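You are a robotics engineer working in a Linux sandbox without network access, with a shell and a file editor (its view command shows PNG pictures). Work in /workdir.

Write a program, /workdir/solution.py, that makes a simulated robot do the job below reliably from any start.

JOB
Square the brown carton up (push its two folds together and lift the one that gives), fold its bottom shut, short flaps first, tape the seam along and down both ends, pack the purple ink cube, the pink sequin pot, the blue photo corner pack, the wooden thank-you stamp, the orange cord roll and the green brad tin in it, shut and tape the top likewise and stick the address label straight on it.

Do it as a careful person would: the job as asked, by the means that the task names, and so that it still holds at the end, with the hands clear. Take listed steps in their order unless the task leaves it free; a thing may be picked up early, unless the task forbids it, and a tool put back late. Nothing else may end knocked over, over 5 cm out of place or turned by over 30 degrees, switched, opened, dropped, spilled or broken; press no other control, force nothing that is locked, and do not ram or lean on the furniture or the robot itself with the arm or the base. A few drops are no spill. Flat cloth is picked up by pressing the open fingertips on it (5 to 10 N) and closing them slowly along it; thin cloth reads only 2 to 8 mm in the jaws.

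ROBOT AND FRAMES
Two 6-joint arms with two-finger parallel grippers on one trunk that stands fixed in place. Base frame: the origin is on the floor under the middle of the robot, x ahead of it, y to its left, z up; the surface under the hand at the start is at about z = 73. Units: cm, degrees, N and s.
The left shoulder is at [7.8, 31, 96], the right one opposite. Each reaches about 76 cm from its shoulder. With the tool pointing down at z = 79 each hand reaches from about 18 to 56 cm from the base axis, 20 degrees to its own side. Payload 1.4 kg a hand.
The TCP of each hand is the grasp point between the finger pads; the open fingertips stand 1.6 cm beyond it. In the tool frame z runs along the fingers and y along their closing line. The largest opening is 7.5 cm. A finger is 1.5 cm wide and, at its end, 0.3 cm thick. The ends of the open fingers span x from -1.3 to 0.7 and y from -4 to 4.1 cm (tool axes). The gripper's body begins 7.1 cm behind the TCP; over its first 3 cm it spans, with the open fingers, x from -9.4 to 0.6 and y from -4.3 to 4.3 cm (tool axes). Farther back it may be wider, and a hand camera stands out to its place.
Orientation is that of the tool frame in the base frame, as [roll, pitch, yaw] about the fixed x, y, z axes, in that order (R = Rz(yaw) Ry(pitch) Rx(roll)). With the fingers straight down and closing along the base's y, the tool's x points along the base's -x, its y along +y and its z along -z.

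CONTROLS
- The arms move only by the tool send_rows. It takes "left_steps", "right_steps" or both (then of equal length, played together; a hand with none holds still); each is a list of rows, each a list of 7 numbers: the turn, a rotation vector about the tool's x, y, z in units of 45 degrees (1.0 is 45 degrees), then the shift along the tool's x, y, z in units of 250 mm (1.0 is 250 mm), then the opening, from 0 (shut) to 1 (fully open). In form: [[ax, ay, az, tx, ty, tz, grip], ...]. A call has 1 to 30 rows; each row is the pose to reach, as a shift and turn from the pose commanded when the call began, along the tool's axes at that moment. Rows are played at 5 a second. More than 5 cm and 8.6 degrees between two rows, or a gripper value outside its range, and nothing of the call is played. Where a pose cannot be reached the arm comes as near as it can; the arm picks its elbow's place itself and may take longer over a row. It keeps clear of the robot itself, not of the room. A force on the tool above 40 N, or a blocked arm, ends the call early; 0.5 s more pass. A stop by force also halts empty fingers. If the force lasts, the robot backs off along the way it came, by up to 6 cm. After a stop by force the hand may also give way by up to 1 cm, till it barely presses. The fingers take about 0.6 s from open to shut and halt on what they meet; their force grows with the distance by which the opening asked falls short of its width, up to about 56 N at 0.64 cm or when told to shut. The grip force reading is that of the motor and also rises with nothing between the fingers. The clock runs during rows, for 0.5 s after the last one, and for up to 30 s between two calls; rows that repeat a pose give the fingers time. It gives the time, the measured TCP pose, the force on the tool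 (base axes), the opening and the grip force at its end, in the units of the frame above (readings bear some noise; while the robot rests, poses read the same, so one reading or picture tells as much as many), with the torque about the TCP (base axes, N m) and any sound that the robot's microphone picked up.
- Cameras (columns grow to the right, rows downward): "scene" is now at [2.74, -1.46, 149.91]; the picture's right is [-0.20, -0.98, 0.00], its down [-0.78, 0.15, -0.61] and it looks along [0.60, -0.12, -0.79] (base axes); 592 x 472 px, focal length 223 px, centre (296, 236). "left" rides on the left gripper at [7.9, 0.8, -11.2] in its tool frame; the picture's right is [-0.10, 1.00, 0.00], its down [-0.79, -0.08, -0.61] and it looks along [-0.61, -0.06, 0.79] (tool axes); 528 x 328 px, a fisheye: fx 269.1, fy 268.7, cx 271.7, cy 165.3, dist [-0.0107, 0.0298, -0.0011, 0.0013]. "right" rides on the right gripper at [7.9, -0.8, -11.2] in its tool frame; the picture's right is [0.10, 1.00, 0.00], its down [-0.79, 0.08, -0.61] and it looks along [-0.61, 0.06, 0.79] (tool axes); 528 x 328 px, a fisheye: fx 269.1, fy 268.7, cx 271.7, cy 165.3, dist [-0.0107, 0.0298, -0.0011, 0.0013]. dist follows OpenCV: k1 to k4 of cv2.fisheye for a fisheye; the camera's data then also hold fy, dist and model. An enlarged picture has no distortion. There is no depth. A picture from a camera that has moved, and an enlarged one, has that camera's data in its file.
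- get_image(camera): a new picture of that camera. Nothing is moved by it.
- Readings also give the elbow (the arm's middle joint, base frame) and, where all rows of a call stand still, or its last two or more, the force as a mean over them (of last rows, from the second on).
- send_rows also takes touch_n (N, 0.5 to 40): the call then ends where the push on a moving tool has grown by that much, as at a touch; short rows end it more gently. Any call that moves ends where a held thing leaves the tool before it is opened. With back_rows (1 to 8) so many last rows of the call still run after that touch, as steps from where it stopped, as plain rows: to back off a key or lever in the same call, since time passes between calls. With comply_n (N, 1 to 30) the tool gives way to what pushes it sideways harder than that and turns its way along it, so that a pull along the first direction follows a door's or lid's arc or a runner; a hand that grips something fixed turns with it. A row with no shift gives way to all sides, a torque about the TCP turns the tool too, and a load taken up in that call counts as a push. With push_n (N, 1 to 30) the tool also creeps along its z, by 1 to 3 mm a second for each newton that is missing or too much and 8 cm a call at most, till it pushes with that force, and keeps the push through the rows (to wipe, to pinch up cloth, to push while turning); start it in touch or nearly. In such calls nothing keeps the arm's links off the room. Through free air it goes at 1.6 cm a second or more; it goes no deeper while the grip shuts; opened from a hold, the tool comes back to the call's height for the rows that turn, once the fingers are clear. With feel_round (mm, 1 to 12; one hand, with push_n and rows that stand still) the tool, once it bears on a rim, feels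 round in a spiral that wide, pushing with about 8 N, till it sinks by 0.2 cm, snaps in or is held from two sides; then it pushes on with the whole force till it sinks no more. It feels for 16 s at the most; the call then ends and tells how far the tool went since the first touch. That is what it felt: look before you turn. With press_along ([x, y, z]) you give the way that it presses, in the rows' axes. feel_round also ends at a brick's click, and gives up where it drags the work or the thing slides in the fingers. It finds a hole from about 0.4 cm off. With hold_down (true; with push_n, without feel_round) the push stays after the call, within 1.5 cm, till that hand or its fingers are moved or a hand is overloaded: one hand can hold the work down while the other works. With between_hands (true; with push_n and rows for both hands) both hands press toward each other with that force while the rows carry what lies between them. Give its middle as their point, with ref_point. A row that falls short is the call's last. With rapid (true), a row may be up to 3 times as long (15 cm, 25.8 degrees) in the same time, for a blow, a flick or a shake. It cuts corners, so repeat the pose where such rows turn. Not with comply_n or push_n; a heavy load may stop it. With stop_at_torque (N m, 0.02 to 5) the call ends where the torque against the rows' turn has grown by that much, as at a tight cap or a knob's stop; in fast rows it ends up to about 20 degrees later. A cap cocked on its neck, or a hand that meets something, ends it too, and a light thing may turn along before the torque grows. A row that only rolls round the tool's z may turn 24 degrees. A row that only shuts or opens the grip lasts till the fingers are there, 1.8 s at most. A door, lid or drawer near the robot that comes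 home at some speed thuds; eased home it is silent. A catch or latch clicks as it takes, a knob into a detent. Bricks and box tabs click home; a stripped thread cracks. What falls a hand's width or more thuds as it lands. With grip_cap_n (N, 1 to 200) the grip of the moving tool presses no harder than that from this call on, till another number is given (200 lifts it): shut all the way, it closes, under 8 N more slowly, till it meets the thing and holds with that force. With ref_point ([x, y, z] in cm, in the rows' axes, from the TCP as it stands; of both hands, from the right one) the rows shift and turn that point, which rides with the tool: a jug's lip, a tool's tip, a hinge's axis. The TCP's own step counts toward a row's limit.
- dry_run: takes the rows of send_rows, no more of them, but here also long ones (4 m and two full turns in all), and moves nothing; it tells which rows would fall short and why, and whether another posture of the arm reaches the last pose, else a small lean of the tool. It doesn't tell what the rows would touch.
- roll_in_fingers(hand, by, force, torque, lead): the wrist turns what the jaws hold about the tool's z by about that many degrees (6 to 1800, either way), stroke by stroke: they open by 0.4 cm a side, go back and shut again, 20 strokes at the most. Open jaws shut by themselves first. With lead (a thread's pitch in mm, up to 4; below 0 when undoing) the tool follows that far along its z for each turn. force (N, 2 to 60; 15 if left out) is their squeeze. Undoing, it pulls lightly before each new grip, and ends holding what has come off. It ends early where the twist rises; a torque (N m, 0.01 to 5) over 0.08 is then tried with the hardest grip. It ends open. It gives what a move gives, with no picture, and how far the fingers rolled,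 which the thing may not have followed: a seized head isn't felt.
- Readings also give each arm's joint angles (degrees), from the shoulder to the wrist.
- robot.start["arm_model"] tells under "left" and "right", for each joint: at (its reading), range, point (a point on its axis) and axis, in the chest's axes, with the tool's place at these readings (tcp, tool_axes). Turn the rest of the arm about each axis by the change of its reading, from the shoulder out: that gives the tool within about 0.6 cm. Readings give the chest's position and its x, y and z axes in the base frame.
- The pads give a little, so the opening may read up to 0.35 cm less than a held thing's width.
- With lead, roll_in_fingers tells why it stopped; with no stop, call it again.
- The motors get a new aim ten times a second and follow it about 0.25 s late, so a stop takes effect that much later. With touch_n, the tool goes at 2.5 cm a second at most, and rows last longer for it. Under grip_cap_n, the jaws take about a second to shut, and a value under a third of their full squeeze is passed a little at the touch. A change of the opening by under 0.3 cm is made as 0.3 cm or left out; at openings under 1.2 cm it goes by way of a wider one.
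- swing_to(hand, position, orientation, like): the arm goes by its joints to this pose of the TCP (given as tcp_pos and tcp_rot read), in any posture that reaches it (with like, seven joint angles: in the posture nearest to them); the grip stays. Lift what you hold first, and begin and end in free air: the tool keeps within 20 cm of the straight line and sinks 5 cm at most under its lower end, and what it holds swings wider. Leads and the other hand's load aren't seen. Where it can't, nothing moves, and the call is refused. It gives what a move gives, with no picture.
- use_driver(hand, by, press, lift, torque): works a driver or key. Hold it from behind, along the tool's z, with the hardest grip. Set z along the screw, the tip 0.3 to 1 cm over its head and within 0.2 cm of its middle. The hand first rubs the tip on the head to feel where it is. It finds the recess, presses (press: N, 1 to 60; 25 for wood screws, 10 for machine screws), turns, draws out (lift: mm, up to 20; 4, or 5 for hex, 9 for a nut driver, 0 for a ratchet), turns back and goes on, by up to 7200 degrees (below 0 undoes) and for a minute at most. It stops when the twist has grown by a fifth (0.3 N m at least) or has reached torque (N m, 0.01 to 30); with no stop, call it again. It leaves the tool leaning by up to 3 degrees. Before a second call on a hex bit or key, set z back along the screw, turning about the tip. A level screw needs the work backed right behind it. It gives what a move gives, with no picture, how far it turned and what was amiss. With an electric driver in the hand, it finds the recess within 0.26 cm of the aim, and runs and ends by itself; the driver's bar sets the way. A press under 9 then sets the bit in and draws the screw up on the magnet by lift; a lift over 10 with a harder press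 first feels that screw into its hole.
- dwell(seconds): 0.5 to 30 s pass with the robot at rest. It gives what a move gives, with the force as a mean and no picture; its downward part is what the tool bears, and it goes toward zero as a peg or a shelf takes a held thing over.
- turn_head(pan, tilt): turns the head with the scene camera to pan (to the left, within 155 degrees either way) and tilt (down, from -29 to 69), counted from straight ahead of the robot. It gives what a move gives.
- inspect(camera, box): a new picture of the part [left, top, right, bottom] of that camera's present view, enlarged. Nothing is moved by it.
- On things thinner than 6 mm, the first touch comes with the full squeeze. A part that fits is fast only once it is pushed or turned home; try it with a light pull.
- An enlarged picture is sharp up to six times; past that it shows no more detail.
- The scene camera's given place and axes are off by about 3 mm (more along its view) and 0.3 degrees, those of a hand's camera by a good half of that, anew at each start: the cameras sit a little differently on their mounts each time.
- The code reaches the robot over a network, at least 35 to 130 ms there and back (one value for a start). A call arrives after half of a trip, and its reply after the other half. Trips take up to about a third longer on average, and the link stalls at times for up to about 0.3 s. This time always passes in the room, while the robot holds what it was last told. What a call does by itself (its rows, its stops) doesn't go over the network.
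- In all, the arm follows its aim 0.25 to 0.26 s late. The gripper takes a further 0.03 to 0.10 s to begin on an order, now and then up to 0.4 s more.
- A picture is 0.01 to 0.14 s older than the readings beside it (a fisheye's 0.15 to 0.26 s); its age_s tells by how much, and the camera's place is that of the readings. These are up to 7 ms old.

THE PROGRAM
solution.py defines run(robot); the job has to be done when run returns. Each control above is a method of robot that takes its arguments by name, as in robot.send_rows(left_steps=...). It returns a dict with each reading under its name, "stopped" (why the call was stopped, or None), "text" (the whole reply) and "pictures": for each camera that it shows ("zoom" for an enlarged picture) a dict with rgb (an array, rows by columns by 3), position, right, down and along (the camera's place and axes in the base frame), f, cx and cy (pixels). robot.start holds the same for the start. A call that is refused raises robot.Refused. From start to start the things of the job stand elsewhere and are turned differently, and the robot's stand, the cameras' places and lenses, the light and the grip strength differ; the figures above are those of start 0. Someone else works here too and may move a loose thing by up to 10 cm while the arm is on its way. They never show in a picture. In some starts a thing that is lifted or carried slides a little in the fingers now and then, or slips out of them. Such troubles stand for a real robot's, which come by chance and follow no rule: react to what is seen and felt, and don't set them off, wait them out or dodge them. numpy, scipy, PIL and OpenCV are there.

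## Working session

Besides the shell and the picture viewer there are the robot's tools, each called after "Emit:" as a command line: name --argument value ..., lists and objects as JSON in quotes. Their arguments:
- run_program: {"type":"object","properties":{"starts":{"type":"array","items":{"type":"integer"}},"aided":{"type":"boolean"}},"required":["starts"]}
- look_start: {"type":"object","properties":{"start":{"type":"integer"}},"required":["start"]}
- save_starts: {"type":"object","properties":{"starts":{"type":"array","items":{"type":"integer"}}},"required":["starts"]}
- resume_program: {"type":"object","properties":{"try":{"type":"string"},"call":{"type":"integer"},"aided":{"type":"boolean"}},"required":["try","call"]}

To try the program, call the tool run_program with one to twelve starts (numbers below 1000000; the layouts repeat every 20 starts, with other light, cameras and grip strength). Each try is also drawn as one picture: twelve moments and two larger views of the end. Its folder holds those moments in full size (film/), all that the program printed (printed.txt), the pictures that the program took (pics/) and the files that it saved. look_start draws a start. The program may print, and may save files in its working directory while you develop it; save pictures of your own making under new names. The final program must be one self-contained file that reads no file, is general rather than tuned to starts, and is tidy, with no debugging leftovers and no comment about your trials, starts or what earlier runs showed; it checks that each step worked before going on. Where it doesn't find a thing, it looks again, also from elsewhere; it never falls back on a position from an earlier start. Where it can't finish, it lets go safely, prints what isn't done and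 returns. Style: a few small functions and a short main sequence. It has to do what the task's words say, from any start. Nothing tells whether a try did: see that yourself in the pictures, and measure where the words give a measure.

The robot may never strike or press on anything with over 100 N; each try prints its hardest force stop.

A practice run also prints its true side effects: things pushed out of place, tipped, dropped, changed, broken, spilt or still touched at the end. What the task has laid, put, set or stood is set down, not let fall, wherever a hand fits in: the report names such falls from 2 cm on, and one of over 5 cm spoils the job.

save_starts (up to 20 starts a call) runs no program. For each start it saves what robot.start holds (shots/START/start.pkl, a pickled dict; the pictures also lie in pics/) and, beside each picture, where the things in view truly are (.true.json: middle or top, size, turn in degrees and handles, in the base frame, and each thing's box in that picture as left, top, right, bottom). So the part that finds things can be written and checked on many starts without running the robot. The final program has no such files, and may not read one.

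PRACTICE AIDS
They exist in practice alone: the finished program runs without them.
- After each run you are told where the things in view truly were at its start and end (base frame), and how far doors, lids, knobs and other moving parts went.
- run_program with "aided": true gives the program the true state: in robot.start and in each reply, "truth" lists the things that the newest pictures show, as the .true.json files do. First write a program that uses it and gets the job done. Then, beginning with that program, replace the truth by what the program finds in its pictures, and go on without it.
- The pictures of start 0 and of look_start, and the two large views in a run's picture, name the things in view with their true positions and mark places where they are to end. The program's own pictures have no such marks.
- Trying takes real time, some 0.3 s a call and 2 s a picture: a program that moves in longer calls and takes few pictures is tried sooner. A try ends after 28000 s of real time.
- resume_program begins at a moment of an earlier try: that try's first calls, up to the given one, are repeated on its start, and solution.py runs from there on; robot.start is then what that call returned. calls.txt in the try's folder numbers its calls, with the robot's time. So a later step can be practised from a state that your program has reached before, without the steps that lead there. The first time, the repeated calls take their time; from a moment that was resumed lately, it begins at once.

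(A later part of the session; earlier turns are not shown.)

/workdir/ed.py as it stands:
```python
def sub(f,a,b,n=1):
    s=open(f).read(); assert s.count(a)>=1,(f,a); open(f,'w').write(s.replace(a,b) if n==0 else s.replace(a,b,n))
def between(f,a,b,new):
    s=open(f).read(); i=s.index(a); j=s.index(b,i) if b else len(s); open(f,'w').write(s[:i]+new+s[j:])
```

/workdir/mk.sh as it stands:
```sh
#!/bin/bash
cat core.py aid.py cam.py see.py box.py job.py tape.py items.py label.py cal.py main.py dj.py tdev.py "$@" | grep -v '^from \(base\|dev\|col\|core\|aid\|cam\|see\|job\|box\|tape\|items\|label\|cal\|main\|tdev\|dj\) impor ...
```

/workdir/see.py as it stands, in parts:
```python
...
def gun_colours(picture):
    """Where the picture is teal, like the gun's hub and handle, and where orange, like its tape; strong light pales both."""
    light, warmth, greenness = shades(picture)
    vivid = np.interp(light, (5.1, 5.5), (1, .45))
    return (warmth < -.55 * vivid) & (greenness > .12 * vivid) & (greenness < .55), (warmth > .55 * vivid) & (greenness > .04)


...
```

```bash
cd /workdir; cat tape.py
```

```text
from job import *


# ---------------------------------------------------------------- the tape gun

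WORKING_GRIP, GRIP_PLACE = rot(Y, -18) @ DOWN @ rot(Z, 180), vec(-5.2, -1.7, 2.7)
GUN_PARTS = ((3.7, .85, 5.8), (13.5, -4.5, 2.8), (-10, -1.7, 1.8), (-14, -1.7, 1.8))
FIRST_TILT, FAR_TILT = 12, -44


def in_hand(point, grip=WORKING_GRIP):
    """A point of the gun in the frame of the tool that holds it."""
    return grip.T @ (point - GRIP_PLACE)


def at_gun(gun, grip):
    """The right hand's poses above the handle of a lying gun and round it."""
    origin, axes = gun
    return [(origin + axes @ (GRIP_PLACE - back * grip @ Z), axes @ grip) for back in (6, 0)]


def take_gun(job, grip, lean=0):
    """Take the gun by its handle, close to the roll, and lift it; whether it is in the hand."""
    arms = job.arms
    above, down = at_gun(job.room.gun, rot(X, lean) @ grip)
    job.travel("right", above, .8)
    arms.settle({"right": above})
    if arms.shift(1.5, right=down[0] - above[0], touch_n=15):
        arms.jaws(right=0)
    note("gun", arms.opening("right"), arms.force("right"), thing("tape gun"), job.room.gun[0], heading(job.room.gun[1] @ X))
    if arms.holds("right") and arms.opening("right") < 2.7 and arms.shift(1, right=4 * Z) and arms.shift(1.5, right=4 * Z):
        job.gun_grip, job.room.gun_there = grip, False
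        arms.load["right"] = [(*in_hand(vec(x, y, 2.85), grip), radius) for x, y, radius in GUN_PARTS]
        return True
    arms.jaws(right=.8)
    arms.shift(right=5 * Z)
    job.park("right")
    return False


def lay_gun(job, place):
    """Put the gun down at this place, if it is still in the hand."""
    arms = job.arms
    above, (p, axes) = at_gun(place, job.gun_grip)
    if arms.holds("right"):
        job.travel("right", (p + 8 * Z, axes), 0)
    if arms.holds("right"):
        arms.play({"right": [(p + 4.5 * Z, axes)]}, 1.5)
        arms.play({"right": [(p, axes)]}, .5, touch_n=15)
        arms.jaws(right=.7)
        arms.play({"right": [above]}, 1.5)
        job.room.gun = place
    job.room.gun_there, arms.load["right"] = True, ()
    job.park("right")


def turn_gun_over(job):
    """Lift the overturned gun loosely by its handle's end, so that it swings nose down, and lay it on its plate."""
    arms, (origin, axes), stand = job.arms, job.room.gun, job.gun_stand
    end, yaw, blocks = origin + axes @ HANDLE_END, heading(axes @ X), job.blocks()[:1] + job.carton.blocks()

    def taking(roll, pitch, lean, turn, swing, side, x, y):
        grip, high = tool(yaw, lean, pitch, roll), vec(job.room.edge + x, y, end[2] + 28)
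        half = end + (high - end) * (.4, .4, .5), tool(yaw + turn / 3, (lean + side) / 2, (pitch + swing) / 2, roll)
        return [(end - 6 * grip @ Z, grip), (end - .4 * Z, grip), half, (high, tool(yaw + turn, side, swing, roll))]

    def cost(roll, pitch, lean, turn, swing, side, x, y):
        return abs(pitch) / 4 + 2 * abs(lean) + abs(turn) / 5 + abs(swing - 30) / 2 + 2 * abs(side) - x + y

    options = (0, 180), range(-48, 49, 16), range(-30, 31, 15), range(-90, 91, 45), (-20, 10, 25, 40), (-12, 0, 12), (3, 12), (-46, -54)
    roll, *slant = easiest("right", options, taking, .8, blocks, cost)

    def laying(turn, pitch, y):
        along = stand[1] @ rot(Z, turn)
        return [(stand[0] + along @ HANDLE_END + (0, y, z), along @ tool(0, 0, each, 180 - roll))
                for z, each in ((23, 58 - slant[3]), (13, 58 - slant[3]), (3, pitch), (0, pitch))]

    above, down, lifted, hanging = taking(roll, *slant)
    over, *lower, lying = laying(*easiest("right", (range(-90, 91, 15), (20, 35, 50), (0, 5, 10)), laying, 0, blocks,
                                          lambda turn, pitch, y: abs(turn) / 3 + pitch / 5 + y))
    job.travel("right", above, .8)
    arms.settle({"right": above})
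    arms.shift(1.5, right=down[0] - above[0], touch_n=15)
    arms.play({"right": [(*arms.aim["right"], 0)] * 7}, grip_cap_n=12)
    note("end", arms.opening("right"), thing("tape gun"))
    for pose in (lifted, hanging):
        if arms.holds("right"):
            arms.play({"right": [pose]}, 1.2, 4)
            note("lift", arms.opening("right"), arms.force("right"), thing("tape gun"))
    arms.play({"right": [arms.aim["right"]] * 7}, grip_cap_n=200)
    if arms.holds("right"):
        arms.travel("right", over, 0, [block(origin, (100, 100, 16))])
        note("over", arms.opening("right"), arms.force("right"), thing("tape gun"))
        arms.play({"right": lower}, 1.2, 4)
        note("low", arms.opening("right"), arms.force("right"), thing("tape gun"))
        arms.play({"right": [lying]}, .5, touch_n=15)
        job.room.gun = stand
    arms.jaws(right=.8)
    arms.shift(1.5, right=7 * Z)
    note("laid", thing("tape gun"))
    job.park("right")


def move_gun(job, goal):
    """Bring the gun to the goal from wherever it lies; if the wrist does not turn that far, by way of the gun's stand."""
    places = [goal] + [(job.gun_stand[0], rot(Z, yaw)) for yaw in range(-150, 181, 30)]
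    grips = [(pitch, 0) for pitch in range(12, 43, 6)] + [(pitch, 180) for pitch in range(-42, 19, 6)]

    def poses(place, grip, lean):
        return at_gun(job.room.gun, tool(0, lean, *grip)) + at_gun(places[place], tool(0, 0, *grip))

    def cost(place, grip, lean):
        return (place and 100 + turn_between(places[place][1], goal[1]) / 3) + abs(grip[0] - 18) / 3 + grip[1] / 20 + 2 * abs(lean)

    for _ in range(8):
        origin, axes = job.locate_gun()
        if np.linalg.norm(origin - goal[0]) < 2.5 and turn_between(axes, goal[1]) < 8:
            return
        if axes[2, 2] < 0:
            turn_gun_over(job)
            continue
        place, grip, lean = easiest("right", (range(len(places)), grips, range(-30, 31, 10)), poses, .8, job.blocks()[:1] + job.carton.blocks(), cost)
        if take_gun(job, tool(0, 0, *grip), lean):
            lay_gun(job, places[place])
    raise Failed("the tape gun does not get to its place")


def find_stand(job):
    """A free place where the wrist can take the gun by the working grip."""
    things = [job.room.card, *job.taping_place(LYING).blocks(), *job.carton.blocks()]

    def gun(x, y, yaw):
        return vec(job.room.edge + x, y, TABLE), rot(Z, yaw)

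    def poses(*place):
        return at_gun(gun(*place), WORKING_GRIP) + at_gun(gun(*place), tool(pitch=24))

    def crowding(*place):
        origin, axes = gun(*place)
        parts = np.array(GUN_PARTS)
        return max(0, 9 - clearance(origin + parts * (1, 1, 0) @ axes.T + 3 * Z, parts[:, 2], things)) * 8 + abs(place[1] + 64)

    return gun(*easiest("right", (range(8, 21, 3), range(-68, -47, 2), range(25, 61, 5)), poses, .8, BODY, crowding))


# ---------------------------------------------------------------- taping

def hover(job, pose, grip):
    """Bring the left hand to this pose from above; how far its command then lies off."""
    arms = job.arms
    job.travel("left", (pose[0] + 2 * Z, pose[1]), grip)
    arms.play({"left": [pose]}, 1.5)
    arms.settle({"left": pose})
    return arms.aim["left"][0] - pose[0]


def press_top(job, p, axes, force, push=0):
    """Press the left fingertips on the carton's top in this pose, with a push that grows until the force is felt."""
    arms, carton = job.arms, job.carton
    for _ in range(8):
        arms.play({"left": [braced("left", p, axes, (-push * Z, CORNER))]}, 1)
        note("press", push, (arms.point("left", CORNER) - carton.at(0, 0, carton.top)) @ carton.axes, arms.force("left"), brief())
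        if abs(arms.force("left")[2] - force) < 2:
            break
        push += np.clip(.7 * (force - arms.force("left")[2]), -5, 7)


def release(job, by):
    arms = job.arms
    p, axes = arms.pose("left")
    arms.play({"left": [(p + Z, axes), (p + by, axes)]}, 1.5)


def hold_seam(job):
    """Set a left fingertip on each long flap, bring them down together and hold them shut."""
    arms, carton = job.arms, job.carton

    def poses(y, lean, angles=(0, 90)):
        return [placed(carton.at(0, y, carton.top + 5.8 * cos(angle)), tool(carton.yaw, -lean, 0, 90), CORNER) for angle in angles]

    best = easiest("left", ((5.5, 7), range(34, 63, 4)), poses, 1, job.room.blocks(), lambda y, lean: y * 3 + lean / 4)
    sag = hover(job, poses(*best)[0], 1)
    job.confirm()
    for angle, push in ((45, 0), (55, 2), (63, 5), (72, 8), (81, 10), (90, 12)):
        (p, axes), = poses(*best, [angle])
        arms.play({"left": [braced("left", p + sag, axes, (-push * Z, CORNER))]}, 1)
        arms.jaws(left=(WIDE + CARD - 11.6 * sin(angle)) / 7.5)
        note(angle, (arms.point("left", CORNER) - carton.at(0, 0, carton.top)) @ carton.axes, arms.force("left"), arms.opening("left"), brief())
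    press_top(job, p + sag, axes, 23, push)
    if not -2 < arms.point("left", CORNER)[2] - TABLE - carton.top < 1:
        raise Failed("the long flaps do not lie flat")


def gun_pose(carton, y, z, tilt, roller=in_hand(ROLLER)):
    """The right hand's pose for the roller's middle at y and z over the seam, the gun's nose tilted ahead."""
    axes = carton.axes @ rot(X, tilt) @ np.column_stack([-Z, -Y, -X]) @ WORKING_GRIP
    return placed(carton.at(0, y, carton.top + z), axes, roller)


def steady(job):
    """Hold the carton down by its far flap, beside the way that the right arm takes to the left end."""
    carton = job.carton
    way = [gun_pose(carton, *station) for station in
           ((-2, 1.25, FIRST_TILT), (4, 1.25, -15), (10, 1.25, FAR_TILT), (14, 2, FAR_TILT), (12.6, -5, FAR_TILT), (12.6, -5, -24), (15.6, 4, -38))]
    blocks = job.blocks() + [carton.box((-3, -11, 0), (3, 14, 30))] + arm_blocks("right", way, spare=4)

    def poses(y, azimuth, elevation, roll):
        pose = placed(carton.at(5.5, y, carton.top + .2), tool(azimuth, 0, 90 - elevation, roll), TIP)
        return [pose, braced("left", *pose, (-20 * Z, CORNER))]

    options = (3, 6, 8.5), range(-140, -49, 10), range(20, 61, 8), range(120, 241, 15)
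    best = easiest("left", options, poses, 0, blocks, lambda y, azimuth, elevation, roll: -elevation / 5 + y / 3, room=2)
    p, axes = poses(*best)[0]
    press_top(job, p + hover(job, (p + 1.3 * Z, axes), 0), axes, 22)


class Roller:
    """The gun's roller, led along the seam with a chosen force, which the soft arm's stretch provides."""

    def __init__(self, job):
        self.job, self.arms = job, job.arms
        self.at, self.sag, self.rips = in_hand(ROLLER), np.zeros(3), 0

    def look(self):
        """See whether the gun has slid in the fingers, as far as that shows across the line of sight."""
        p, axes = self.arms.pose("right")
        gun_axes, roller = axes @ WORKING_GRIP.T, p + axes @ self.at
        picture = self.job.eye.look(corners(roller + gun_axes @ (vec(7, -1, 2.85) - ROLLER), (11, 9, 6), gun_axes))
        origin, gun_axes = find_held_gun(picture, roller - gun_axes @ ROLLER, gun_axes)
        slid, sight = origin + gun_axes @ ROLLER - roller, unit(roller - picture["position"])
        self.at = self.at + (slid - sight * (slid @ sight)) @ axes
        seen_gun(self, picture, p + axes @ self.at - gun_axes @ ROLLER, gun_axes)

    def feel(self, y, z, tilt, push, slack=0):
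        """Press the roller on the carton, and take the place where it comes to rest for that of the carton's face."""
        way = unit(vec(0, *push))
        for _ in range(3):
            beyond = self.go(y, z, tilt, push) @ way
            beyond -= np.clip(beyond, -slack, 0)
            self.at = self.at - beyond * self.job.carton.axes @ way @ self.arms.pose("right")[1]
            if beyond < .6:
                return
            if beyond > 2.5:
                break
        raise Failed("the roller does not meet the carton")

    def go(self, y, z, tilt, push=(0, 0), drag=(0, 0)):
        """Go to y and z over the seam; how far from there the roller came to rest, in the carton's axes."""
        arms, carton = self.arms, self.job.carton
        p, axes = gun_pose(carton, y, z, tilt, self.at)
        push, drag = carton.axes @ vec(0, *push), carton.axes @ vec(0, *drag)
        pose = braced("right", p + self.sag, axes, (push + drag, self.at), (4.2 * Z, in_hand(vec(2, .3, 2.85))))
        if not arms.play({"right": [pose]}, 1.2, 5) or not arms.holds("right"):
            raise Failed("the tape gun was stopped or lost")
        error = arms.point("right", self.at) - p - axes @ self.at
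        across = push * (error @ push) / max(push @ push, 1e-6)
        if np.linalg.norm(across) < 1.5:
            self.sag = self.sag - np.clip(.6 * (error - across), -.5, .5)
        self.rips += arms.heard("rip")
        note(round(y, 1), round(z, 1), "err", error @ carton.axes, "true", true_roller(self), "F", ((arms.force("right") + 4.2 * Z) @ carton.axes).round(), *extra(arms.reading), brief()[:32])
        return error @ carton.axes


def tape_seam(job):
    """Run the gun up the right end, along the seam and down the left end, and cut the tape."""
    roller, end = Roller(job), LONG / 2 + CARD + ROLLER_RADIUS
    job.travel("right", gun_pose(job.carton, -14.5, 3, FIRST_TILT), 0)
    roller.go(-15, 2, FIRST_TILT)
    roller.look()
    for y, push in ((-15, 0), (-14, 0), (-end, 2)):
        roller.go(y, -4.8, FIRST_TILT, (push, 0))
    roller.feel(-end, -4.8, FIRST_TILT, (5, 0))
    for z in np.arange(-4.8, -.4, .8):
        roller.go(-end, z, FIRST_TILT, (6, 0))
    job.first_end += roller.rips
    if job.first_end < 2:
        roller.go(-15, z, FIRST_TILT)
        raise Failed("the tape does not take on the carton's end")
    for y, z, push in ((-end, 0, (2, 0)), (-end, 2.8, (0, 0)), (-9.8, 2.8, (0, 0)), (-9.8, 1.25, (0, -3))):
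        roller.go(y, z, FIRST_TILT, push, (.7, 0))
    roller.feel(-9.8, 1.25, FIRST_TILT, (0, -7), .7)
    for y in np.arange(-8.6, -1, 1.4):
        roller.go(y, 1.25, FIRST_TILT, (0, -7), (1.5, 0))
    job.carton = job.carton.folded(SHUT)
    release(job, job.carton.axes @ vec(0, 6, 5))
    steady(job)
    for y in np.arange(-.6, 10.5, 1.2):
        roller.go(y, 1.25, np.interp(y, (-2, 10), (FIRST_TILT, FAR_TILT)), (0, -7), (1.5, 0))
    for y, z, push in ((10.8, 1.25, (0, -2)), (11.5, 2.2, (0, 0)), (14, 2, (0, 0)), (14, -.7, (0, 0)), (end, -.7, (-3, 0)), (end, -.7, (-6, 0))):
        roller.go(y, z, FAR_TILT, push)
    for z in np.arange(-1.4, -5.1, -.7):
        roller.go(end, z, FAR_TILT, (-6, 0))
    for tilt in range(FAR_TILT + 4, -20, 4):
        roller.go(end, z, tilt, (-6, 0))
        if job.arms.heard("snap"):
            break
    for y, z in ((end + .5, z), (end + 3, z), (end + 3, 4)):
        roller.go(y, z, FAR_TILT + 6)
    release(job, job.carton.axes @ vec(3, 3, 4))


def seam_is_taped(job):
    """Whether tape shows all along the seam and down the end that faces the head."""
    carton = job.carton
    picture = job.eye.look(corners(carton.at(0, 0, carton.top), (12, 14, 5), carton.axes))
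    line = [(y, 0) for y in np.arange(-10, 10.1)] + [(LONG / 2 + CARD, z) for z in (-1.3, -2.2, -3.1)]
    warmth = sample(shades(picture)[1], project(picture, np.array([[carton.at(x, y, carton.top + z) for x in (0, -5, 5)] for y, z in line])))
    note("tape seen", (warmth[:, 0] - warmth[:, 1:].mean(1)) * 10)
    return (warmth[:, 0] - warmth[:, 1:].mean(1) > [.07 if z else .25 for _, z in line]).all()
```

```bash
cd /workdir; cat items.py label.py
```

```text
from tape import *


# ---------------------------------------------------------------- packing

Item = collections.namedtuple("Item", "name size round colours")  # colours: (hue, chroma) in mild and in strong light
ITEMS = (Item("purple ink cube", vec(3.4, 3.4, 2.4), False, ((303, 38), (308, 28))),
         Item("pink sequin pot", vec(4, 4, 2.8), True, ((324, 20), (335, 9))),
         Item("blue photo corner pack", vec(3.4, 4.4, 2.6), False, ((277, 40), (260, 24), (238, 13))),
         Item("wooden stamp", vec(3.4, 4.6, 2.6), False, ((80, 7),)),
         Item("orange cord roll", vec(4, 4, 3), True, ((52, 28),)),
         Item("green brad tin", vec(4.2, 4.2, 2.2), True, ((152, 25),)))

SLOTS, MIDDLE_SLOT = ((3.2, 6.3), (-1.5, -6.3), (-1.5, 3.8), (3.2, -3.8), (3.2, 1.2), (-1.5, -1.2)), (1, .5)


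def find_item(picture, item, guess, spread, blocks=(), known=False):
    """(x, y, yaw, height) of an item near the guess and not behind the blocks, from its outline and hue, and how well these fit."""
    rgb = cv2.GaussianBlur(picture["rgb"].astype(np.float32), (0, 0), .8) / 255
    light, a, b = cv2.cvtColor(rgb, cv2.COLOR_RGB2LAB).transpose(2, 0, 1)
    colour = a + 1j * b
    grey = colour[(light > 25) & (np.abs(colour) < 14)]
    colour = colour - np.median(grey.real) - 1j * np.median(grey.imag)
    likeness = 0
    for hue, chroma in item.colours:
        turned = colour * np.exp(-1j * np.radians(hue))
        likeness = np.maximum(likeness, np.clip(2 * turned.real / chroma - .8, 0, 1) * np.exp(-(turned.imag / (np.abs(turned) / 6 + 3)) ** 2))
    outward = ring() if item.round else np.repeat(vec(-X, Y, X, -Y), 6, 0)
    along = 0 if item.round else np.cross(Z, outward) * np.tile(np.linspace(-.8, .8, 6), 4)[:, None]
    outline = (outward + along) * item.size / 2
    guess = vec(*guess[:2], guess[2] if known else 0, .3)

    def score(poses, coarseness):
        turns, feet = rot(Z, -poses[:, 2]), poses[:, [0, 1, 3]] + TABLE * Z
        points, normals = feet[:, None] + outline @ turns, outward @ turns
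        sight = unit(picture["position"] - points)
        across = unit(np.cross(np.cross(Z, normals), sight)) * np.sign(sight[..., 2:]) * (.4 if known else .8) * coarseness
        fits = []
        for raised in ((sight * normals).sum(-1, keepdims=True) < 0, 1)[:1 + known]:
            inner, outer = (project(picture, points + raised * item.size[2] * Z + s * across) for s in (-1, 1))
            steps = [(sample(image, inner) - sample(image, outer)) / size for image, size in ((light, 25), (a, 14), (b, 14))]
            edge, within, without = np.tanh(np.linalg.norm(steps, axis=0)).mean(1), sample(likeness, inner).mean(1), sample(likeness, outer).mean(1)
            fits.append((edge * (1 if known else np.minimum(.3 + 1.4 * within, 1)) + within - without) / 2)
        line_of_sight = feet[:, None] + sight[:, :1] * vec(0, 3, 6, 12, 18, 24)[:, None]
        hidden = clearance(line_of_sight, 1, blocks) < 0 if blocks else 0
        return np.mean(fits, 0) - hidden - known * .02 * np.linalg.norm((poses - guess) * (1, 1, 0, 1), axis=1)

    return search(score, guess, (spread, spread, 8, 1.2) if known else (spread, spread, 90, 0), int(2000 + 400 * spread + 4000 * known), 14)


def locate_item(job, item, guess):
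    """Look for the item near the guess, then all over the table: its place and fit; note what stands round it."""
    room, found = job.room, []
    elsewhere = [*job.carton.blocks(), *room.things(), block((room.edge - 50, 0, TABLE), (49, 100, .5))]
    for middle, spread in ((guess, 13), (vec(room.edge + 16, 12), 24), (vec(room.edge + 16, -28), 24)):
        picture = job.eye.look(corners(vec(*middle[:2], TABLE), (spread + 5, spread + 5, 2)))
        found += [(*find_item(picture, item, middle, each, elsewhere), picture) for each in (2, spread)]
        note(item.name, *[x for f in found[-2:] for x in (f[0], f[1] * 100)], thing(item.name.split()[0]))
        keep("head", picture, item.name, middle)
        if max(fit for _, fit, _ in found) > .46:
            break
    place, fit, picture = max(found, key=lambda each: each[1])
    elsewhere.append(block(vec(*place[:2], TABLE), (1, 1, 0)))
    others = [(other, *find_item(picture, other, place, 7, elsewhere)) for other in ITEMS[ITEMS.index(item) + 1:]]
    job.neighbours = [block((x, y, TABLE), other.size * (.48, .48, 1) + .4 * Z, rot(Z, yaw)) for other, (x, y, yaw, _), seen in others if seen > .38]
    return place, fit


def round_item(item, place, turn, pitch, lean=0):
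    """A hand's poses above a standing item and with the fingertips round it."""
    x, y, yaw, height = place
    p, axes = placed(vec(x, y, TABLE + height + item.size[2] - 1), tool(yaw + turn, lean, pitch), vec(-.5, 0, .9))
    return [(p + 5 * rot(Z, yaw + turn) @ rot(X, lean) @ Z, axes), (p, axes)]


def best_grasp(job, hand, item, place):
    """The slant (turn, pitch, lean) and the opening with which the hand best takes the item, and how hard that is."""
    def poses(slack, *slant):
        return round_item(item, place, *slant)

    def opening(slack, turn):
        return item.size[int(turn % 180 == 0)] + slack

    def cost(slack, turn, pitch, lean):
        p, axes = poses(slack, turn, pitch, lean)[1]
        fingers = [(x, s * (opening(slack, turn) / 2 + .4), z) for s in (1, -1) for x, z in ((.2, 1.2), (-.7, 1.2), (.2, -.5), (-1.6, -.5))]
        gap = clearance(p + np.array(fingers) @ axes.T, .4, job.neighbours) if job.neighbours else 1
        return abs(pitch) / 2 + abs(lean) * 1.5 + 8 * opening(0, turn) - 5 * slack + 25 * max(0, .8 - gap)

    options = (2.6, 1.6), range(-180, 180, 15 if item.round else 90), range(-10, 41 if hand == "left" else 21, 5), (0, -7, 7, -14, 14)
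    slack, *slant = easiest(hand, options, poses, .85, job.blocks(), cost)
    return slant, opening(slack, slant[0]) / 7.5, hardship(hand, [poses(slack, *slant)], .85, job.blocks())[0] + abs(slant[2])


def hand_view(arms, hand, box):
    picture = arms.call("inspect", camera=hand, box=box)["pictures"]["zoom"]
    return carried(picture, arms.read_pose(hand), arms.pose(hand))


def take_item(job, hand, item, place):
    """Hover over the item, see it by the hand's camera, grip and lift it; its middle and axes in the hand, or None."""
    arms, (slant, grip, _) = job.arms, best_grasp(job, hand, item, place)
    above, _ = round_item(item, place, *slant)
    job.travel(hand, above, grip)
    arms.settle({hand: above}, .4)
    picture = hand_view(arms, hand, [130, 20, 410, 300])
    seen, fit = find_item(picture, item, place, 4, known=True)
    note("hover", seen, fit * 100, thing(item.name.split()[0]))
    keep("item", picture, item.name, place)
    if fit < .34:
        return None
    seen[2] = place[2] if item.round else seen[2]
    above, (p, axes) = round_item(item, seen, *slant)
    sag = arms.aim[hand][0] - arms.pose(hand)[0]
    arms.play({hand: [(p + (above[0] - p) * .6 + sag, axes)]}, 1.5)
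    if arms.play({hand: [(p + sag, axes)]}, touch_n=9):
        arms.settle({hand: (p, axes)}, .25)
    else:
        arms.shift(**{hand: .3 * Z})
    if arms.pose(hand)[0][2] < p[2] + 1.2:
        arms.play({hand: [(*arms.aim[hand], 0)] * 7}, grip_cap_n=22)
    arms.shift(1.5, **{hand: above[0] - p})
    note("took", arms.opening(hand), thing(item.name.split()[0]))
    if arms.holds(hand):
        middle = (vec(*seen[:2], TABLE + seen[3] + item.size[2] / 2) - p) @ axes
        arms.load[hand] = [(*middle, 2.8)]
        return middle, tool(slant[0], 0, slant[1]).T
    return None


def set_item(job, hand, item, held, spot, axes, height, slack=1.2):
    """From this height, lower the held item until it stands on the spot, let go and rise; whether it was set there."""
    arms, (middle, turned) = job.arms, held
    p = spot - (axes @ middle - np.abs(axes @ turned)[2] @ item.size / 2 * Z) * Z
    job.travel(hand, (p + height * Z, axes), 0)
    arms.settle({hand: (p + height * Z, axes)}, .2)
    above = arms.aim[hand]
    if arms.holds(hand):
        arms.play({hand: [(above[0] - (height + 1.5) * Z, axes)]}, touch_n=6)
        note("set", arms.pose(hand)[0] - p, arms.force(hand), thing(item.name.split()[0]), brief())
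    arrived = arms.holds(hand) and arms.pose(hand)[0][2] < p[2] + slack
    if arrived:
        arms.jaws(**{hand: (arms.opening(hand) + 1.2) / 7.5})
    arms.shift(1, **{hand: 3 * Z})
    arms.play({hand: [above]}, 2)
    note("left it", thing(item.name.split()[0]), *extra(arms.reading))
    if not arms.holds(hand):
        arms.load[hand] = ()
    return arrived


def put_aside(job, hand, item, held):
    """Set the held item on a free place of the table from which the right hand takes it easily; that place."""
    spots = list(itertools.product(np.arange(max(28, job.room.edge + 4.5), job.room.edge + 20, 2.5), range(-11, 11)))
    blocks, yaws = job.blocks(), range(-180, 180, 15)
    spots = np.array([spot for spot in spots if clearance(vec((*spot, TABLE)), 3, blocks[1:]) > .6] or spots)
    places = [(*spot, yaw, 0) for spot in spots for yaw in yaws]

    def setting(x, y, yaw):
        return [(vec(x, y, TABLE + z), rot(Z, yaw) @ held[1].T) for z in (2, 7)]

    taking = hardship("right", [round_item(item, place, 0, 5) for place in places], .95, blocks).reshape(len(spots), -1, 1 if item.round else 6)
    costs = hardship(hand, [setting(*place[:3]) for place in places], .75, blocks).reshape(taking.shape) + taking.min(1, keepdims=True)
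    x, y, yaw, _ = places[np.argmin(costs + np.linalg.norm(spots - (6, 30), axis=1)[:, None, None] / 3)]
    note("aside", x, y, yaw, costs.min())
    set_item(job, hand, item, held, vec(x, y, TABLE), setting(x, y, yaw)[0][1], 5, 4)
    return vec(x, y, yaw)


def put_in(job, item, held, slot):
    """Set the held item on the carton's floor, near the far wall or the near one, or else in the middle; whether it is there."""
    for (x, y), slack in ((slot, 1.2), (MIDDLE_SLOT, 4)):
        axes = job.carton.axes @ rot(Y, -20 if x > 2 else -4 - 6 * (x > 0)) @ rot(X, y * 3.6) @ tool(roll=90 * np.sign(y))
        if set_item(job, "right", item, held, job.carton.at(x, y, .8), axes, 20, slack):
            return True
        if not job.arms.holds("right"):
            return lies_inside(job, item)
    put_aside(job, "right", item, held)
    return False


def lies_inside(job, item):
    """Whether the right hand's camera sees the item on the carton's floor."""
    carton = job.carton
    job.travel("right", (carton.at(1, -4, 22), carton.axes @ rot(X, -20) @ tool(roll=-90)), 1)
    picture = hand_view(job.arms, "right", [60, 0, 480, 328])
    keep("inside", picture, item.name, carton.foot)
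    (x, y, *_), fit = find_item(picture, item, carton.foot, 9)
    note("inside", x, y, fit * 100, thing(item.name.split()[0]))
    job.park("right")
    return fit > .42 and (np.abs((vec(x, y, 0) - carton.foot) @ carton.axes)[:2] < (WIDE / 2, LONG / 2)).all()


def pack(job, item, slot):
    """Bring the item into the carton, by way of the left hand if the right one does not reach it."""
    place = job.room.tray[0]
    for _ in range(8):
        place, fit = locate_item(job, item, place)
        if fit < .44 and lies_inside(job, item):
            return
        if fit < .3:
            break
        hand = "left" if best_grasp(job, "right", item, place)[2] > 20 else "right"
        if hand == "right":
            job.locate(job.carton)
        held = take_item(job, hand, item, place)
        if held and hand == "left":
            place = put_aside(job, hand, item, held)
        elif held and put_in(job, item, held, slot):
            return
        job.park(hand)
    raise Failed(f"the {item.name} is not packed")


def left_behind(job, item):
    """Whether the item is still seen outside the carton."""
    fit = locate_item(job, item, job.room.tray[0])[1]
    return fit > .58 or fit > .42 and not lies_inside(job, item)
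from items import *


# ---------------------------------------------------------------- the label

LABEL, PINCHED = vec(11.4, 7.6, 0), 1.7
LABEL_LINE = -3.2


def take_label(job):
    """Pinch the label's free end and peel it off its feeder; the axes of that end in the hand."""
    arms, (middle, along) = job.arms, job.room.label
    picture = job.eye.look(corners(middle, (18, 18, 2)))
    middle, along = job.room.label = find_label(picture, vec(*middle[:2], heading(along @ X)), (11, 11, 20))

    def poses(slope, twist):
        axes = along @ tool(twist, 0, 90 - slope, -90)
        return [placed(middle + along @ vec(PINCHED - LABEL[0] / 2 - back, 0, z), axes, TIP) for back, z in ((4, 0), (0, 0), (4, 8))]

    slope, twist = easiest("left", ((15, 20, 25, 30, 35), (0, -10, -20)), poses, .45, job.blocks(), lambda slope, twist: slope - twist)
    before, at, lifted = poses(slope, twist)
    job.travel("left", before, .45)
    arms.settle({"left": before})
    arms.shift(1, left=at[0] - before[0])
    arms.jaws(left=0)
    note("pinched", thing("address"), arms.point("left", TIP), arms.force("left"))
    arms.shift(1, left=lifted[0] - at[0])
    note("lifted", thing("address"), arms.point("left", TIP))
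    return at[1].T @ along @ rot(Z, twist) @ rot(Y, slope) @ rot(Z, -twist)


def find_held_label(job, axes):
    """The far end and the axes of the label that hangs from the left fingers with about these axes, or None."""
    pinch, steps = job.arms.point("left", TIP), np.linspace(0, 1, 12)[:, None]
    length = LABEL[0] - PINCHED
    picture = job.eye.look(corners(pinch + axes @ X * length / 2, (9, 9, 5)))
    coolness = -shades(picture)[1] / .15
    outlines = [(coolness, vec(1, s * LABEL[1] / 2, 0) + steps * (length - 1.5) * X, s * Y[None]) for s in (1, -1)]
    outlines.append((coolness, vec(length, -3.4, 0) + steps * 6.8 * Y, X[None]))
    pinch, axes, fit = fit_pose(picture, outlines, pinch, axes, (2.5, 2.5, .3, 12, 12, 12))
    note("held label", pinch + axes @ X * (length - 5.7), heading(axes @ X), heading(axes @ Y) - 90, np.degrees(np.arccos(axes[2, 2])), thing("address"))
    return (pinch + axes @ X * length, axes) if fit > .4 else None


def lay_label(job, held):
    """Touch the top with the label's far end and lower the pinched one; whether there was a label in the hand."""
    arms, carton = job.arms, job.carton
    along, goal = carton.axes @ rot(Z, -90), carton.at(LABEL_LINE, -LABEL[0] / 2, carton.top)
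    above = placed(goal + along @ vec(-7.2, 0, 9.3), along @ rot(Y, 27) @ held.T, TIP)
    job.travel("left", (above[0] + 4 * Z, above[1]), 0)
    arms.shift(1.5, left=-4 * Z)
    arms.settle({"left": above})
    seen = find_held_label(job, along @ rot(Y, 43))
    if seen:
        end, label = seen
        turn = rot(Z, carton.yaw - heading(label @ Y))
        (p, axes), pinch = arms.aim["left"], arms.point("left", TIP)
        span, hand = turn @ (pinch - end) @ along, turn @ (p - pinch)
        first = heading(vec(-span[0], span[2]))
        arc = [goal + hand + along @ rot(Y, slope - first) @ span for slope in np.linspace(first, 5, 6)]
        arms.play({"left": [(p, turn @ axes) for p in [arc[0] + 2 * Z] + arc]}, .8)
        note("laid", thing("address"), goal - 5.7 * along @ X, heading(along @ X), arms.force("left"), arms.point("left", TIP) - goal)
    return bool(seen)


def press_label(job):
    """Hold the label down with a right fingertip while the left hand lets go; then press it on all along."""
    arms, carton = job.arms, job.carton

    def poses(lean, pitch):
        return [placed(carton.at(LABEL_LINE, y, carton.top + 3), tool(carton.yaw, lean, pitch), TIP) for y in (0, -4.4, 4.4)]

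    above = poses(*easiest("right", ((35, 25), (0, 8, 16, 24)), poses, 0, job.blocks(), lambda lean, pitch: pitch / 3 - lean))[0]
    job.travel("right", above, 0)
    arms.settle({"right": (above[0] - 1.5 * Z, above[1])})
    arms.touch_down("right", CORNER)
    arms.shift(right=-.5 * Z)
    note("pressed", thing("address"), arms.force("right"))
    arms.jaws(left=.15)
    arms.shift(.6, left=carton.axes @ vec(0, 4.5, 2.2))
    note("let go", thing("address"), arms.force("left"))
    job.park("left")
    p, axes = arms.aim["right"]
    dabs = [(p + carton.axes @ vec(0, y, z), axes) for y in (0, 2.2, 4.4, -2.2, -4.4) for z in (3.5, 1, 0, 0, 0, 3.5)]
    arms.play({"right": dabs[4:]}, 1.5)
    job.park("right")


def stick_label(job):
    job.locate(job.carton)
    for _ in range(3):
        if lay_label(job, take_label(job)):
            break
        job.arms.jaws(left=.3)
        job.park("left")
    else:
        raise Failed("the label does not come off its feeder")
    press_label(job)
    job.locate(job.carton)
    carton = job.carton
    middle = carton.at(LABEL_LINE, 0, carton.top)
    picture = job.eye.look(corners(middle, (12, 14, 1)))
    place, fit = find_rectangle(picture, -shades(picture)[1] / .15, middle[2], LABEL[:2] / 2, vec(*middle[:2], carton.yaw - 90), (4, 4, 20))
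    note("label", place, fit * 100, thing("address"))
    if fit < .4 or abs(place[2] - carton.yaw + 90) > 8:
        raise Failed("the label is not straight on the top")
```

```bash
cd /workdir; cat cal.py main.py dj.py tdev.py t4.py; cat /tmp/f9.py; cat /tmp/f7.py
```

```text
from label import *


# ---------------------------------------------------------------- learning where the hands truly are

GRAIN = .15
Mark = collections.namedtuple("Mark", "point axes patch doubt")


def flattened(picture, middle, axes, half):
    """What the picture shows of a rectangle in the plane of the axes' x and y."""
    x, y = (np.arange(-int(size / GRAIN), int(size / GRAIN) + 1) * GRAIN for size in half)
    pixels = project(picture, middle + x[:, None] * axes[:, 0] + y[:, None, None] * axes[:, 1])
    return np.sqrt(np.float32(cv2.remap(cv2.GaussianBlur(picture["rgb"], (0, 0), .7), np.float32(pixels), None, cv2.INTER_LINEAR)))


def landmarks(job):
    """Telling patches of the card, the label, the flat carton and the items, as the head camera sees them."""
    room, marks = job.room, []

    def mark(picture, point, axes, doubt):
        marks.append(Mark(point, axes, flattened(picture, point, axes, (2, 2)), doubt * unit(point - picture["position"])))

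    middle, _, axes, _ = room.card
    for middle, axes, half, count, doubt in ((middle - 2 * axes @ X, axes[:, [1, 2, 0]], (19, 12), 24, .7), (*room.label, (5.7, 3.8), 8, .15),
                                             (job.carton.at(0, -7.5, 1), job.carton.axes, (13.5, 19.5), 10, .4)):
        picture = job.eye.look(corners(middle, vec(*half, 0) + 3, axes))
        green = flattened(picture, middle, axes, half)[..., 1].copy()
        for pixel in cv2.goodFeaturesToTrack(green, count, .02, 17, blockSize=9)[:, 0]:
            mark(picture, middle + axes[:, :2] @ (pixel * GRAIN - half), axes, doubt)
    picture = job.eye.look(corners(room.tray[0], (14, 14, 3)))
    for item in ITEMS:
        (x, y, *_), _ = find_item(picture, item, room.tray[0], 11)
        mark(picture, vec(x, y, TABLE + .4 + item.size[2]), np.eye(3), .15)
    return marks


def sighting(picture, mark, doubt):
    """The pixel that shows the mark, within `doubt` radians of where it is expected, or None."""
    sight = mark.point - picture["position"]
    if unit(sight) @ picture["along"] < .5 or abs(unit(sight) @ mark.axes[:, 2]) < .35:
        return None
    reach = 2 + doubt * np.linalg.norm(sight)
    likeness = cv2.matchTemplate(flattened(picture, mark.point, mark.axes, (reach, reach)), mark.patch, cv2.TM_CCOEFF_NORMED)
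    _, best, _, place = cv2.minMaxLoc(likeness)
    return project(picture, mark.point + mark.axes[:, :2] @ (vec(*place) - len(likeness) // 2) * GRAIN) if best > .72 else None


def survey_postures(job, hand, marks):
    """Very different postures near the work, in which the hand's camera faces many marks."""
    q = np.random.default_rng(0).uniform((-25, 5, 30, -10, 25, -108), (68, 80, 130, 80, 150, 108), (30000, 6))
    p, axes, _ = forward(hand, q)
    near = (np.abs(p - (job.room.edge / 2 + 29, -8 + 12 * SIDE[hand], TABLE + 15)) < (12, 20, 7)).all(1)
    q, p, axes = q[near], p[near], axes[near]
    sights = unit(np.array([mark.point for mark in marks]) - (p + axes @ vec(7.9, 0, -11.2))[:, None]) @ axes
    facing = (sights @ unit(vec(-.45, 0, .89)) > .72) & (sights @ vec(-.79, 0, -.61) < .3)
    good = (facing.sum(1) > 11) & (inverse(hand, p, axes)[1] > 8) & (clearance(*balls(hand, q, 1), job.blocks()) > 5)
    q, chosen = q[good], [0]
    for _ in range(12):
        chosen.append(np.argmax(np.linalg.norm((q[:, None] - q[chosen]) * (1, 1, 1, 1, 1, .6), axis=-1).min(1)))
    return sorted(q[chosen[1:]], key=lambda q: q[5])


def fit_trim(hand, views, marks):
    """The trim that makes the hand camera's views (pose as read, picture) agree with the marks."""
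    q = np.array([inverse(hand, *pose, AS_READ)[0] for pose, _ in views])
    camera, spread = carried(views[0][1], views[0][0], (0, np.eye(3))), vec(*[1] * 3, *[4] * 3, *[1.5] * 3, *[.17] * 6)
    points, doubts = (np.array([getattr(mark, name) for mark in marks]) for name in ("point", "doubt"))
    unknowns = np.zeros(15 + len(marks))

    def mounts(unknowns):
        (p, axes, _), error = forward(hand, q, unknowns[:9] * spread[:9]), unknowns[9:15] * spread[9:]
        return p + axes @ error[:3], axes @ Rotation.from_rotvec(error[3:], degrees=True).as_matrix()

    def misses(unknowns):
        p, axes = mounts(unknowns)
        seen = np.einsum("ni,nij->nj", (points + doubts * unknowns[15:, None])[which] - p[view], axes[view])
        return project(camera, seen) - pixels

    def errors(unknowns):
        miss = misses(unknowns)
        return np.r_[(miss / (1 + (miss ** 2).sum(1, keepdims=True) / (doubt * 50) ** 2) ** .45).ravel() / 1.5, unknowns]

    for doubt in (.2, .08, .04):
        pictures = [carried(picture, pose, mount) for (pose, picture), *mount in zip(views, *mounts(unknowns))]
        found = [(i, j, pixel) for i, picture in enumerate(pictures) for j, mark in enumerate(marks)
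                 if (pixel := sighting(picture, mark, doubt)) is not None]
        if len(found) < 30:
            raise Failed(f"the {hand} camera does not see the table")
        view, which, pixels = map(np.array, zip(*found))
        unknowns = optimize.least_squares(errors, unknowns, max_nfev=30).x
    note("trim", hand, unknowns[:15] * spread, len(found), "good", np.bincount(view, np.linalg.norm(misses(unknowns), axis=1) < 2.5), np.median(np.linalg.norm(misses(unknowns), axis=1)))
    return unknowns[:9] * spread[:9]


def calibrate(job):
    """The joints read some degrees wrong: find out by how much, from what the hands' cameras see."""
    arms, marks = job.arms, landmarks(job)
    for hand in HANDS:
        views = []
        for q in survey_postures(job, hand, marks):
            job.travel(hand, forward(hand, q)[:2], 1)
            arms.call("dwell", seconds=.5)
            views.append((arms.read_pose(hand), arms.call("get_image", camera=hand)["pictures"][hand]))
        trim = fit_trim(hand, views, marks)
        arms.aim[hand], TRIM[hand] = retrimmed(hand, arms.aim[hand], TRIM[hand], trim), trim
        job.park(hand)
from cal import *


# ---------------------------------------------------------------- the job

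def let_go(job):
    """Ease the hands off what they touch, put the gun down and park them."""
    arms = job.arms
    for hand in HANDS:
        p, axes = arms.pose(hand)
        grip = arms.grip[hand] if arms.load[hand] else max(arms.grip[hand], .3)
        if np.linalg.norm(p - forward(hand, PARK[hand])[0]) > 3:
            arms.play({hand: [(p, axes, grip)] * 3 + [(p - 2 * axes @ Z + 2 * Z, axes), (p - 3 * axes @ Z + 5 * Z, axes)]}, 1.5)
    job.park("left")
    if not job.room.gun_there:
        lay_gun(job, job.gun_stand)
    job.park("right")


def attempt(job, step, *arguments):
    """Do a step and park the hands; whether it went through."""
    stage(step.__name__)
    try:
        step(job, *arguments)
        job.park()
        return True
    except Failed as failure:
        print(f"A setback in {step.__name__}: {failure}")
        note("SETBACK", failure)
        let_go(job)
        return False


def change(job, step, goal, *others, within=np.inf):
    """Repeat a step until the carton is seen to be as its goal."""
    job.tries = 0
    while job.carton.progress < goal.progress or job.carton.off(goal) > within + 1.5 * job.tries:
        if job.tries == 5:
            raise Failed(f"{step.__name__} does not work")
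        before = job.carton
        attempt(job, step, goal)
        job.locate(goal, before, *others)
        job.tries += 1


def prepare(job):
    job.look_round()
    stage("calibrate")
    calibrate(job)
    stage("move_gun")
    job.gun_stand = find_stand(job)
    move_gun(job, job.gun_stand)
    job.locate(job.carton)


def set_up(job):
    change(job, square_up, job.lying_place())
    change(job, stand_up, job.middle_place(BOTTOM_UP))


def hold_and_tape(job):
    hold_seam(job)
    stage("gun")
    if not take_gun(job, WORKING_GRIP):
        raise Failed("the tape gun does not come into the hand")
    stage("tape")
    tape_seam(job)
    lay_gun(job, job.gun_stand)


def bring(job, place, within):
    change(job, slide, place.folded(job.carton.flaps), within=within)


def seal(job):
    """Shut the carton's upper end, short flaps first, and tape it."""
    stance, job.first_end = job.carton.stance, 0
    for step, flaps in ((fold_short_flaps, HALF_SHUT), (fold_long_flaps, AJAR)):
        bring(job, job.middle_place(stance), 4)
        change(job, step, job.carton.folded(flaps))
    for _ in range(8):
        move_gun(job, job.gun_stand)
        if job.carton.flaps == AJAR:
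            bring(job, job.taping_place(stance), 3)
        done = attempt(job, hold_and_tape)
        move_gun(job, job.gun_stand)
        job.locate(job.carton)
        if done and seam_is_taped(job):
            return
    raise Failed("the seam is not taped")


def turn_over(job):
    lying = job.beside_tray(*job.taping_place(BOTTOM_UP).at(0, 3, 0)[:2], 42, LYING_TAPED)
    change(job, quarter_turn, lying, Carton(*lying.foot[:2], lying.yaw, UPRIGHT))
    change(job, quarter_turn, job.packing_place())
    bring(job, job.packing_place(), 6)


def pack_all(job):
    items = ITEMS
    for slots in (SLOTS, [MIDDLE_SLOT] * 6):
        for item, slot in zip(items, slots):
            if not any(attempt(job, pack, item, slot) for _ in range(2)):
                raise Failed(f"the {item.name} is not packed")
        items = [item for item in ITEMS if left_behind(job, item)]
    if items:
        raise Failed(f"the {items[0].name} is not packed")
    job.arms.play({hand: [job.arms.aim[hand]] for hand in HANDS}, grip_cap_n=200)
    job.room.packed = True
    job.locate(job.carton)


def tidy_up(job):
    move_gun(job, job.gun_home)


STEPS = (("find the things", prepare), ("square the carton up", set_up), ("shut and tape the bottom", seal), ("turn the carton over", turn_over),
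         ("pack the items", pack_all), ("shut and tape the top", seal), ("stick the label on", stick_label), ("put the tape gun back", tidy_up))


def run(robot):
    job = Job(robot)
    watch(job)
    for i, (_, step) in enumerate(STEPS):
        try:
            stage(step.__name__)
            step(job)
        except Failed as failure:
            print(f"Stopped, because {failure}. Not done:", "; ".join(name for name, _ in STEPS[i:]))
            with contextlib.suppress(Failed, AttributeError):
                let_go(job)
                tidy_up(job)
            return
    print("The carton is packed, taped and labelled.")
from main import *
def true_carton(stance):
    T=TRUTH['_now']; t=T['brown carton']; yaw=wrap(t['yaw']+90,180); C=rot(Z,yaw)
    o=np.array(t['centre'])+(C@rot(Y,90*max(0,stance-1))@[0,0,7.65] if stance else 0)
    return Carton(o[0],o[1],yaw,stance)
def keep(name,*a): pickle.dump((*a,TRUTH.get('_now')),open(f'{name}{CALLS[0]}.pkl','wb'))
def seen(c,picture,guesses,fits):
    T=TRUTH.get('_now',{}); e=''; guess=guesses[int(np.argmax(fits))//2%len(guesses)]
    if 'brown carton' in T: t=true_carton(c.stance); e=vec(*(c.foot-t.foot)[:2],c.yaw-t.yaw); state()
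    note('carton',c.progress,c.foot[:2],c.yaw,'skew',float(c.skew),'fit',(np.array(fits)*100).round(),'moved',vec(*(c.foot-guess.foot)[:2],c.yaw-guess.yaw),'err',e)
    pickle.dump(dict(pic=picture,truth=T,stance=c.stance,flaps=tuple(guess.flaps),guess=(*guess.foot[:2],guess.yaw)),open(f'look{CALLS[0]}.pkl','wb'))
def true_roller(r):
    T=TRUTH.get('_now',{})
    if 'teal tape gun' not in T or 'brown carton' not in T: return ''
    o,R=true_gun(T['teal tape gun'],r.arms.pose('right')[1]@WORKING_GRIP.T); c=true_carton(r.job.carton.stance)
    return (o+R@ROLLER-c.at(0,0,c.top))@c.axes
def seen_gun(r,picture,origin,axes):
    c=r.job.carton; note('roller seen',(origin+axes@ROLLER-c.at(0,0,c.top))@c.axes,'true',true_roller(r))
    pickle.dump(dict(pic=picture,pose=r.arms.pose('right'),truth=TRUTH.get('_now')),open(f'gun{CALLS[0]}.pkl','wb'))
def watch(job): LAST['job']=job
def resumed(robot,run,call):
    """a Job as it was at that call of that run"""
    d=glob.glob(f'/workdir/runs/{run}_start{start_no()}')[0]; A=pickle.load(open(d+'/aims.pkl','rb'))
    aim,grip,blob,trim=A[call]; TRIM.update(trim); job=Job(robot); watch(job); CALLS[0]=call; AIMS.update({k:v for k,v in A.items() if k<=call})
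    TRUTH['_now']={t['name']:t for t in robot.start.get('truth') or []}
    c,room,job.arms.load,rest=pickle.loads(blob); job.__dict__.update(rest); job.arms.aim,job.arms.grip=dict(aim),dict(grip)
    job.room=Room.__new__(Room); job.room.__dict__=room; job.carton=Carton(*c)
    job.eye=Eye.__new__(Eye); job.eye.arms=job.arms; job.eye.whole=pickle.load(open(d+'/whole.pkl','rb')); pickle.dump(job.eye.whole,open('whole.pkl','wb'))
    return job
from dj import *
def brief():
    T=TRUTH.get('_now',{}); t=T.get('brown carton',{})
    return f"C{t.get('centre')} {t.get('yaw')} {t.get('tilt')} "+' '.join(f"{k.split()[2][0]}{t['now']:.0f}" for k,t in T.items() if 'flap' in k and k.split()[2] in('front','back') and t['now']>5)
def thing(word):
    return ' '.join(f"{t.get('centre')} yaw {t.get('yaw')} tilt {t.get('tilt')} z {t.get('foot_top_z')}" for k,t in TRUTH.get('_now',{}).items() if word in k)
def flaps_now():
    T=TRUTH.get('_now',{}); t=T.get('brown carton',{})
    return f"C{t.get('centre')} {t.get('yaw')} {t.get('tilt')} w{wall_angle():.0f} "+' '.join(f"{k.split()[2][0]}{k.split()[3][0]}{t['now']:.1f}" for k,t in T.items() if 'flap' in k)
from tdev import *
import traceback
_run=run
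def run(robot):
    try: _run(robot)
    except Exception as e:
        note(traceback.format_exc()); print('CRASH',STAGE[0],CALLS[0],repr(e))
    pickle.dump(AIMS,open('aims.pkl','wb'))
    print('calls',CALLS[0],'wall',round(time.time()-T0),'cpu',round(time.process_time()))
exec(open('f7.py').read().split('for run')[0])
import oldsol
from multiprocessing import Pool
def f(fn):
    p=load(fn)
    if p['position'][2]<140: return
    a,b=oldsol.find_gun(p),find_gun(p)
    if bool(a)!=bool(b): return fn[14:],'DIFF',a and a[0],b and b[0]
    if a:
        teal,orange=gun_colours(p); hub=b[0]+b[1]@HUB
        return fn[14:],'ok',np.linalg.norm(a[0]-b[0]),turn_between(a[1],b[1]),sample(orange*1.,project(p,hub+4.6*ring())).mean()
fs=[]
for d in sorted(glob.glob('/workdir/runs/09[7-9]*')+glob.glob('/workdir/runs/1*')):
    z=sorted(glob.glob(d+'/pics/*zoom.png'),key=lambda x:int(x.split('/')[-1].split('_')[0])); fs+=z[:1]+z[-3:]+z[len(z)//4::12]
R=[r for r in Pool(2).map(f,fs) if r]
for r in R:
    if r[1]=='DIFF' or r[2]>.5 or r[3]>2.5 or r[4]<.7: print(r)
print(len(R))
import pickle,sys,glob,json
sys.path.insert(0,'/workdir')
from solution import *
def load(fn):
    j=json.load(open(fn[:-4]+'.json')); d={k:(np.array(v,float) if isinstance(v,list) else v) for k,v in j.items()}
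    d['rgb']=cv2.imread(fn)[...,::-1]; return d
for run in sys.argv[1:]:
  for fn in sorted(glob.glob(f'/workdir/runs/{run}/pics/*zoom.png'),key=lambda x:int(x.split('/')[-1].split('_')[0]))[-4:]:
    p=load(fn); g=find_gun(p); o=find_overturned_gun(p)
    print(fn[14:],g and (g[0],heading(g[1]@X)),o and (o[0],heading(o[1]@X)))
```

```bash
cd /workdir; python3 - <<'E'
from ed import *
sub('see.py','(warmth > .55 * vivid) & (greenness > .04)','(warmth > .5 * vivid) & (greenness > -.02)')
E
./mk.sh t4.py; cd /tmp; time python3 f9.py; python3 f7.py 110_start40 109_start44
```

```text
('101_start16/pics/632_zoom.png', 'ok', np.float64(0.0), np.float64(0.0), np.float64(0.5799026183231027))
('105_start20/pics/263_zoom.png', 'ok', np.float64(0.0), np.float64(0.0), np.float64(0.6504795130957806))
('107_start40/pics/007_zoom.png', 'ok', np.float64(0.3973743398981917), np.float64(6.000000000000001), np.float64(1.0))
('109_start55/pics/007_zoom.png', 'ok', np.float64(0.3311915269227704), np.float64(4.999999999999997), np.float64(0.9981510699288325))
('110_start40/pics/007_zoom.png', 'ok', np.float64(0.3973743398981917), np.float64(6.000000000000001), np.float64(0.9992093101022471))
186
110_start40/pics/151_zoom.png None (array([ 44.24, -66.47,  78.6 ]), np.float64(6.417555227347975))
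110_start40/pics/152_zoom.png None (array([ 44.33, -66.49,  78.6 ]), np.float64(6.375348421929232))
110_start40/pics/153_zoom.png None (array([ 44.23, -66.47,  78.6 ]), np.float64(6.392664017252855))
110_start40/pics/154_zoom.png None (array([ 44.33, -66.48,  78.6 ]), np.float64(6.414939832145735))
109_start44/pics/712_zoom.png None (array([ 44.52, -70.92,  78.6 ]), np.float64(146.129630876991))
109_start44/pics/713_zoom.png None (array([ 44.43, -70.95,  78.6 ]), np.float64(146.62462975333696))
109_start44/pics/714_zoom.png None (array([ 44.52, -70.92,  78.6 ]), np.float64(146.14620575644628))
109_start44/pics/715_zoom.png None (array([ 44.44, -70.93,  78.6 ]), np.float64(146.54184592143574))
real	0m6.957s
user	0m10.820s
sys	0m2.528s
```

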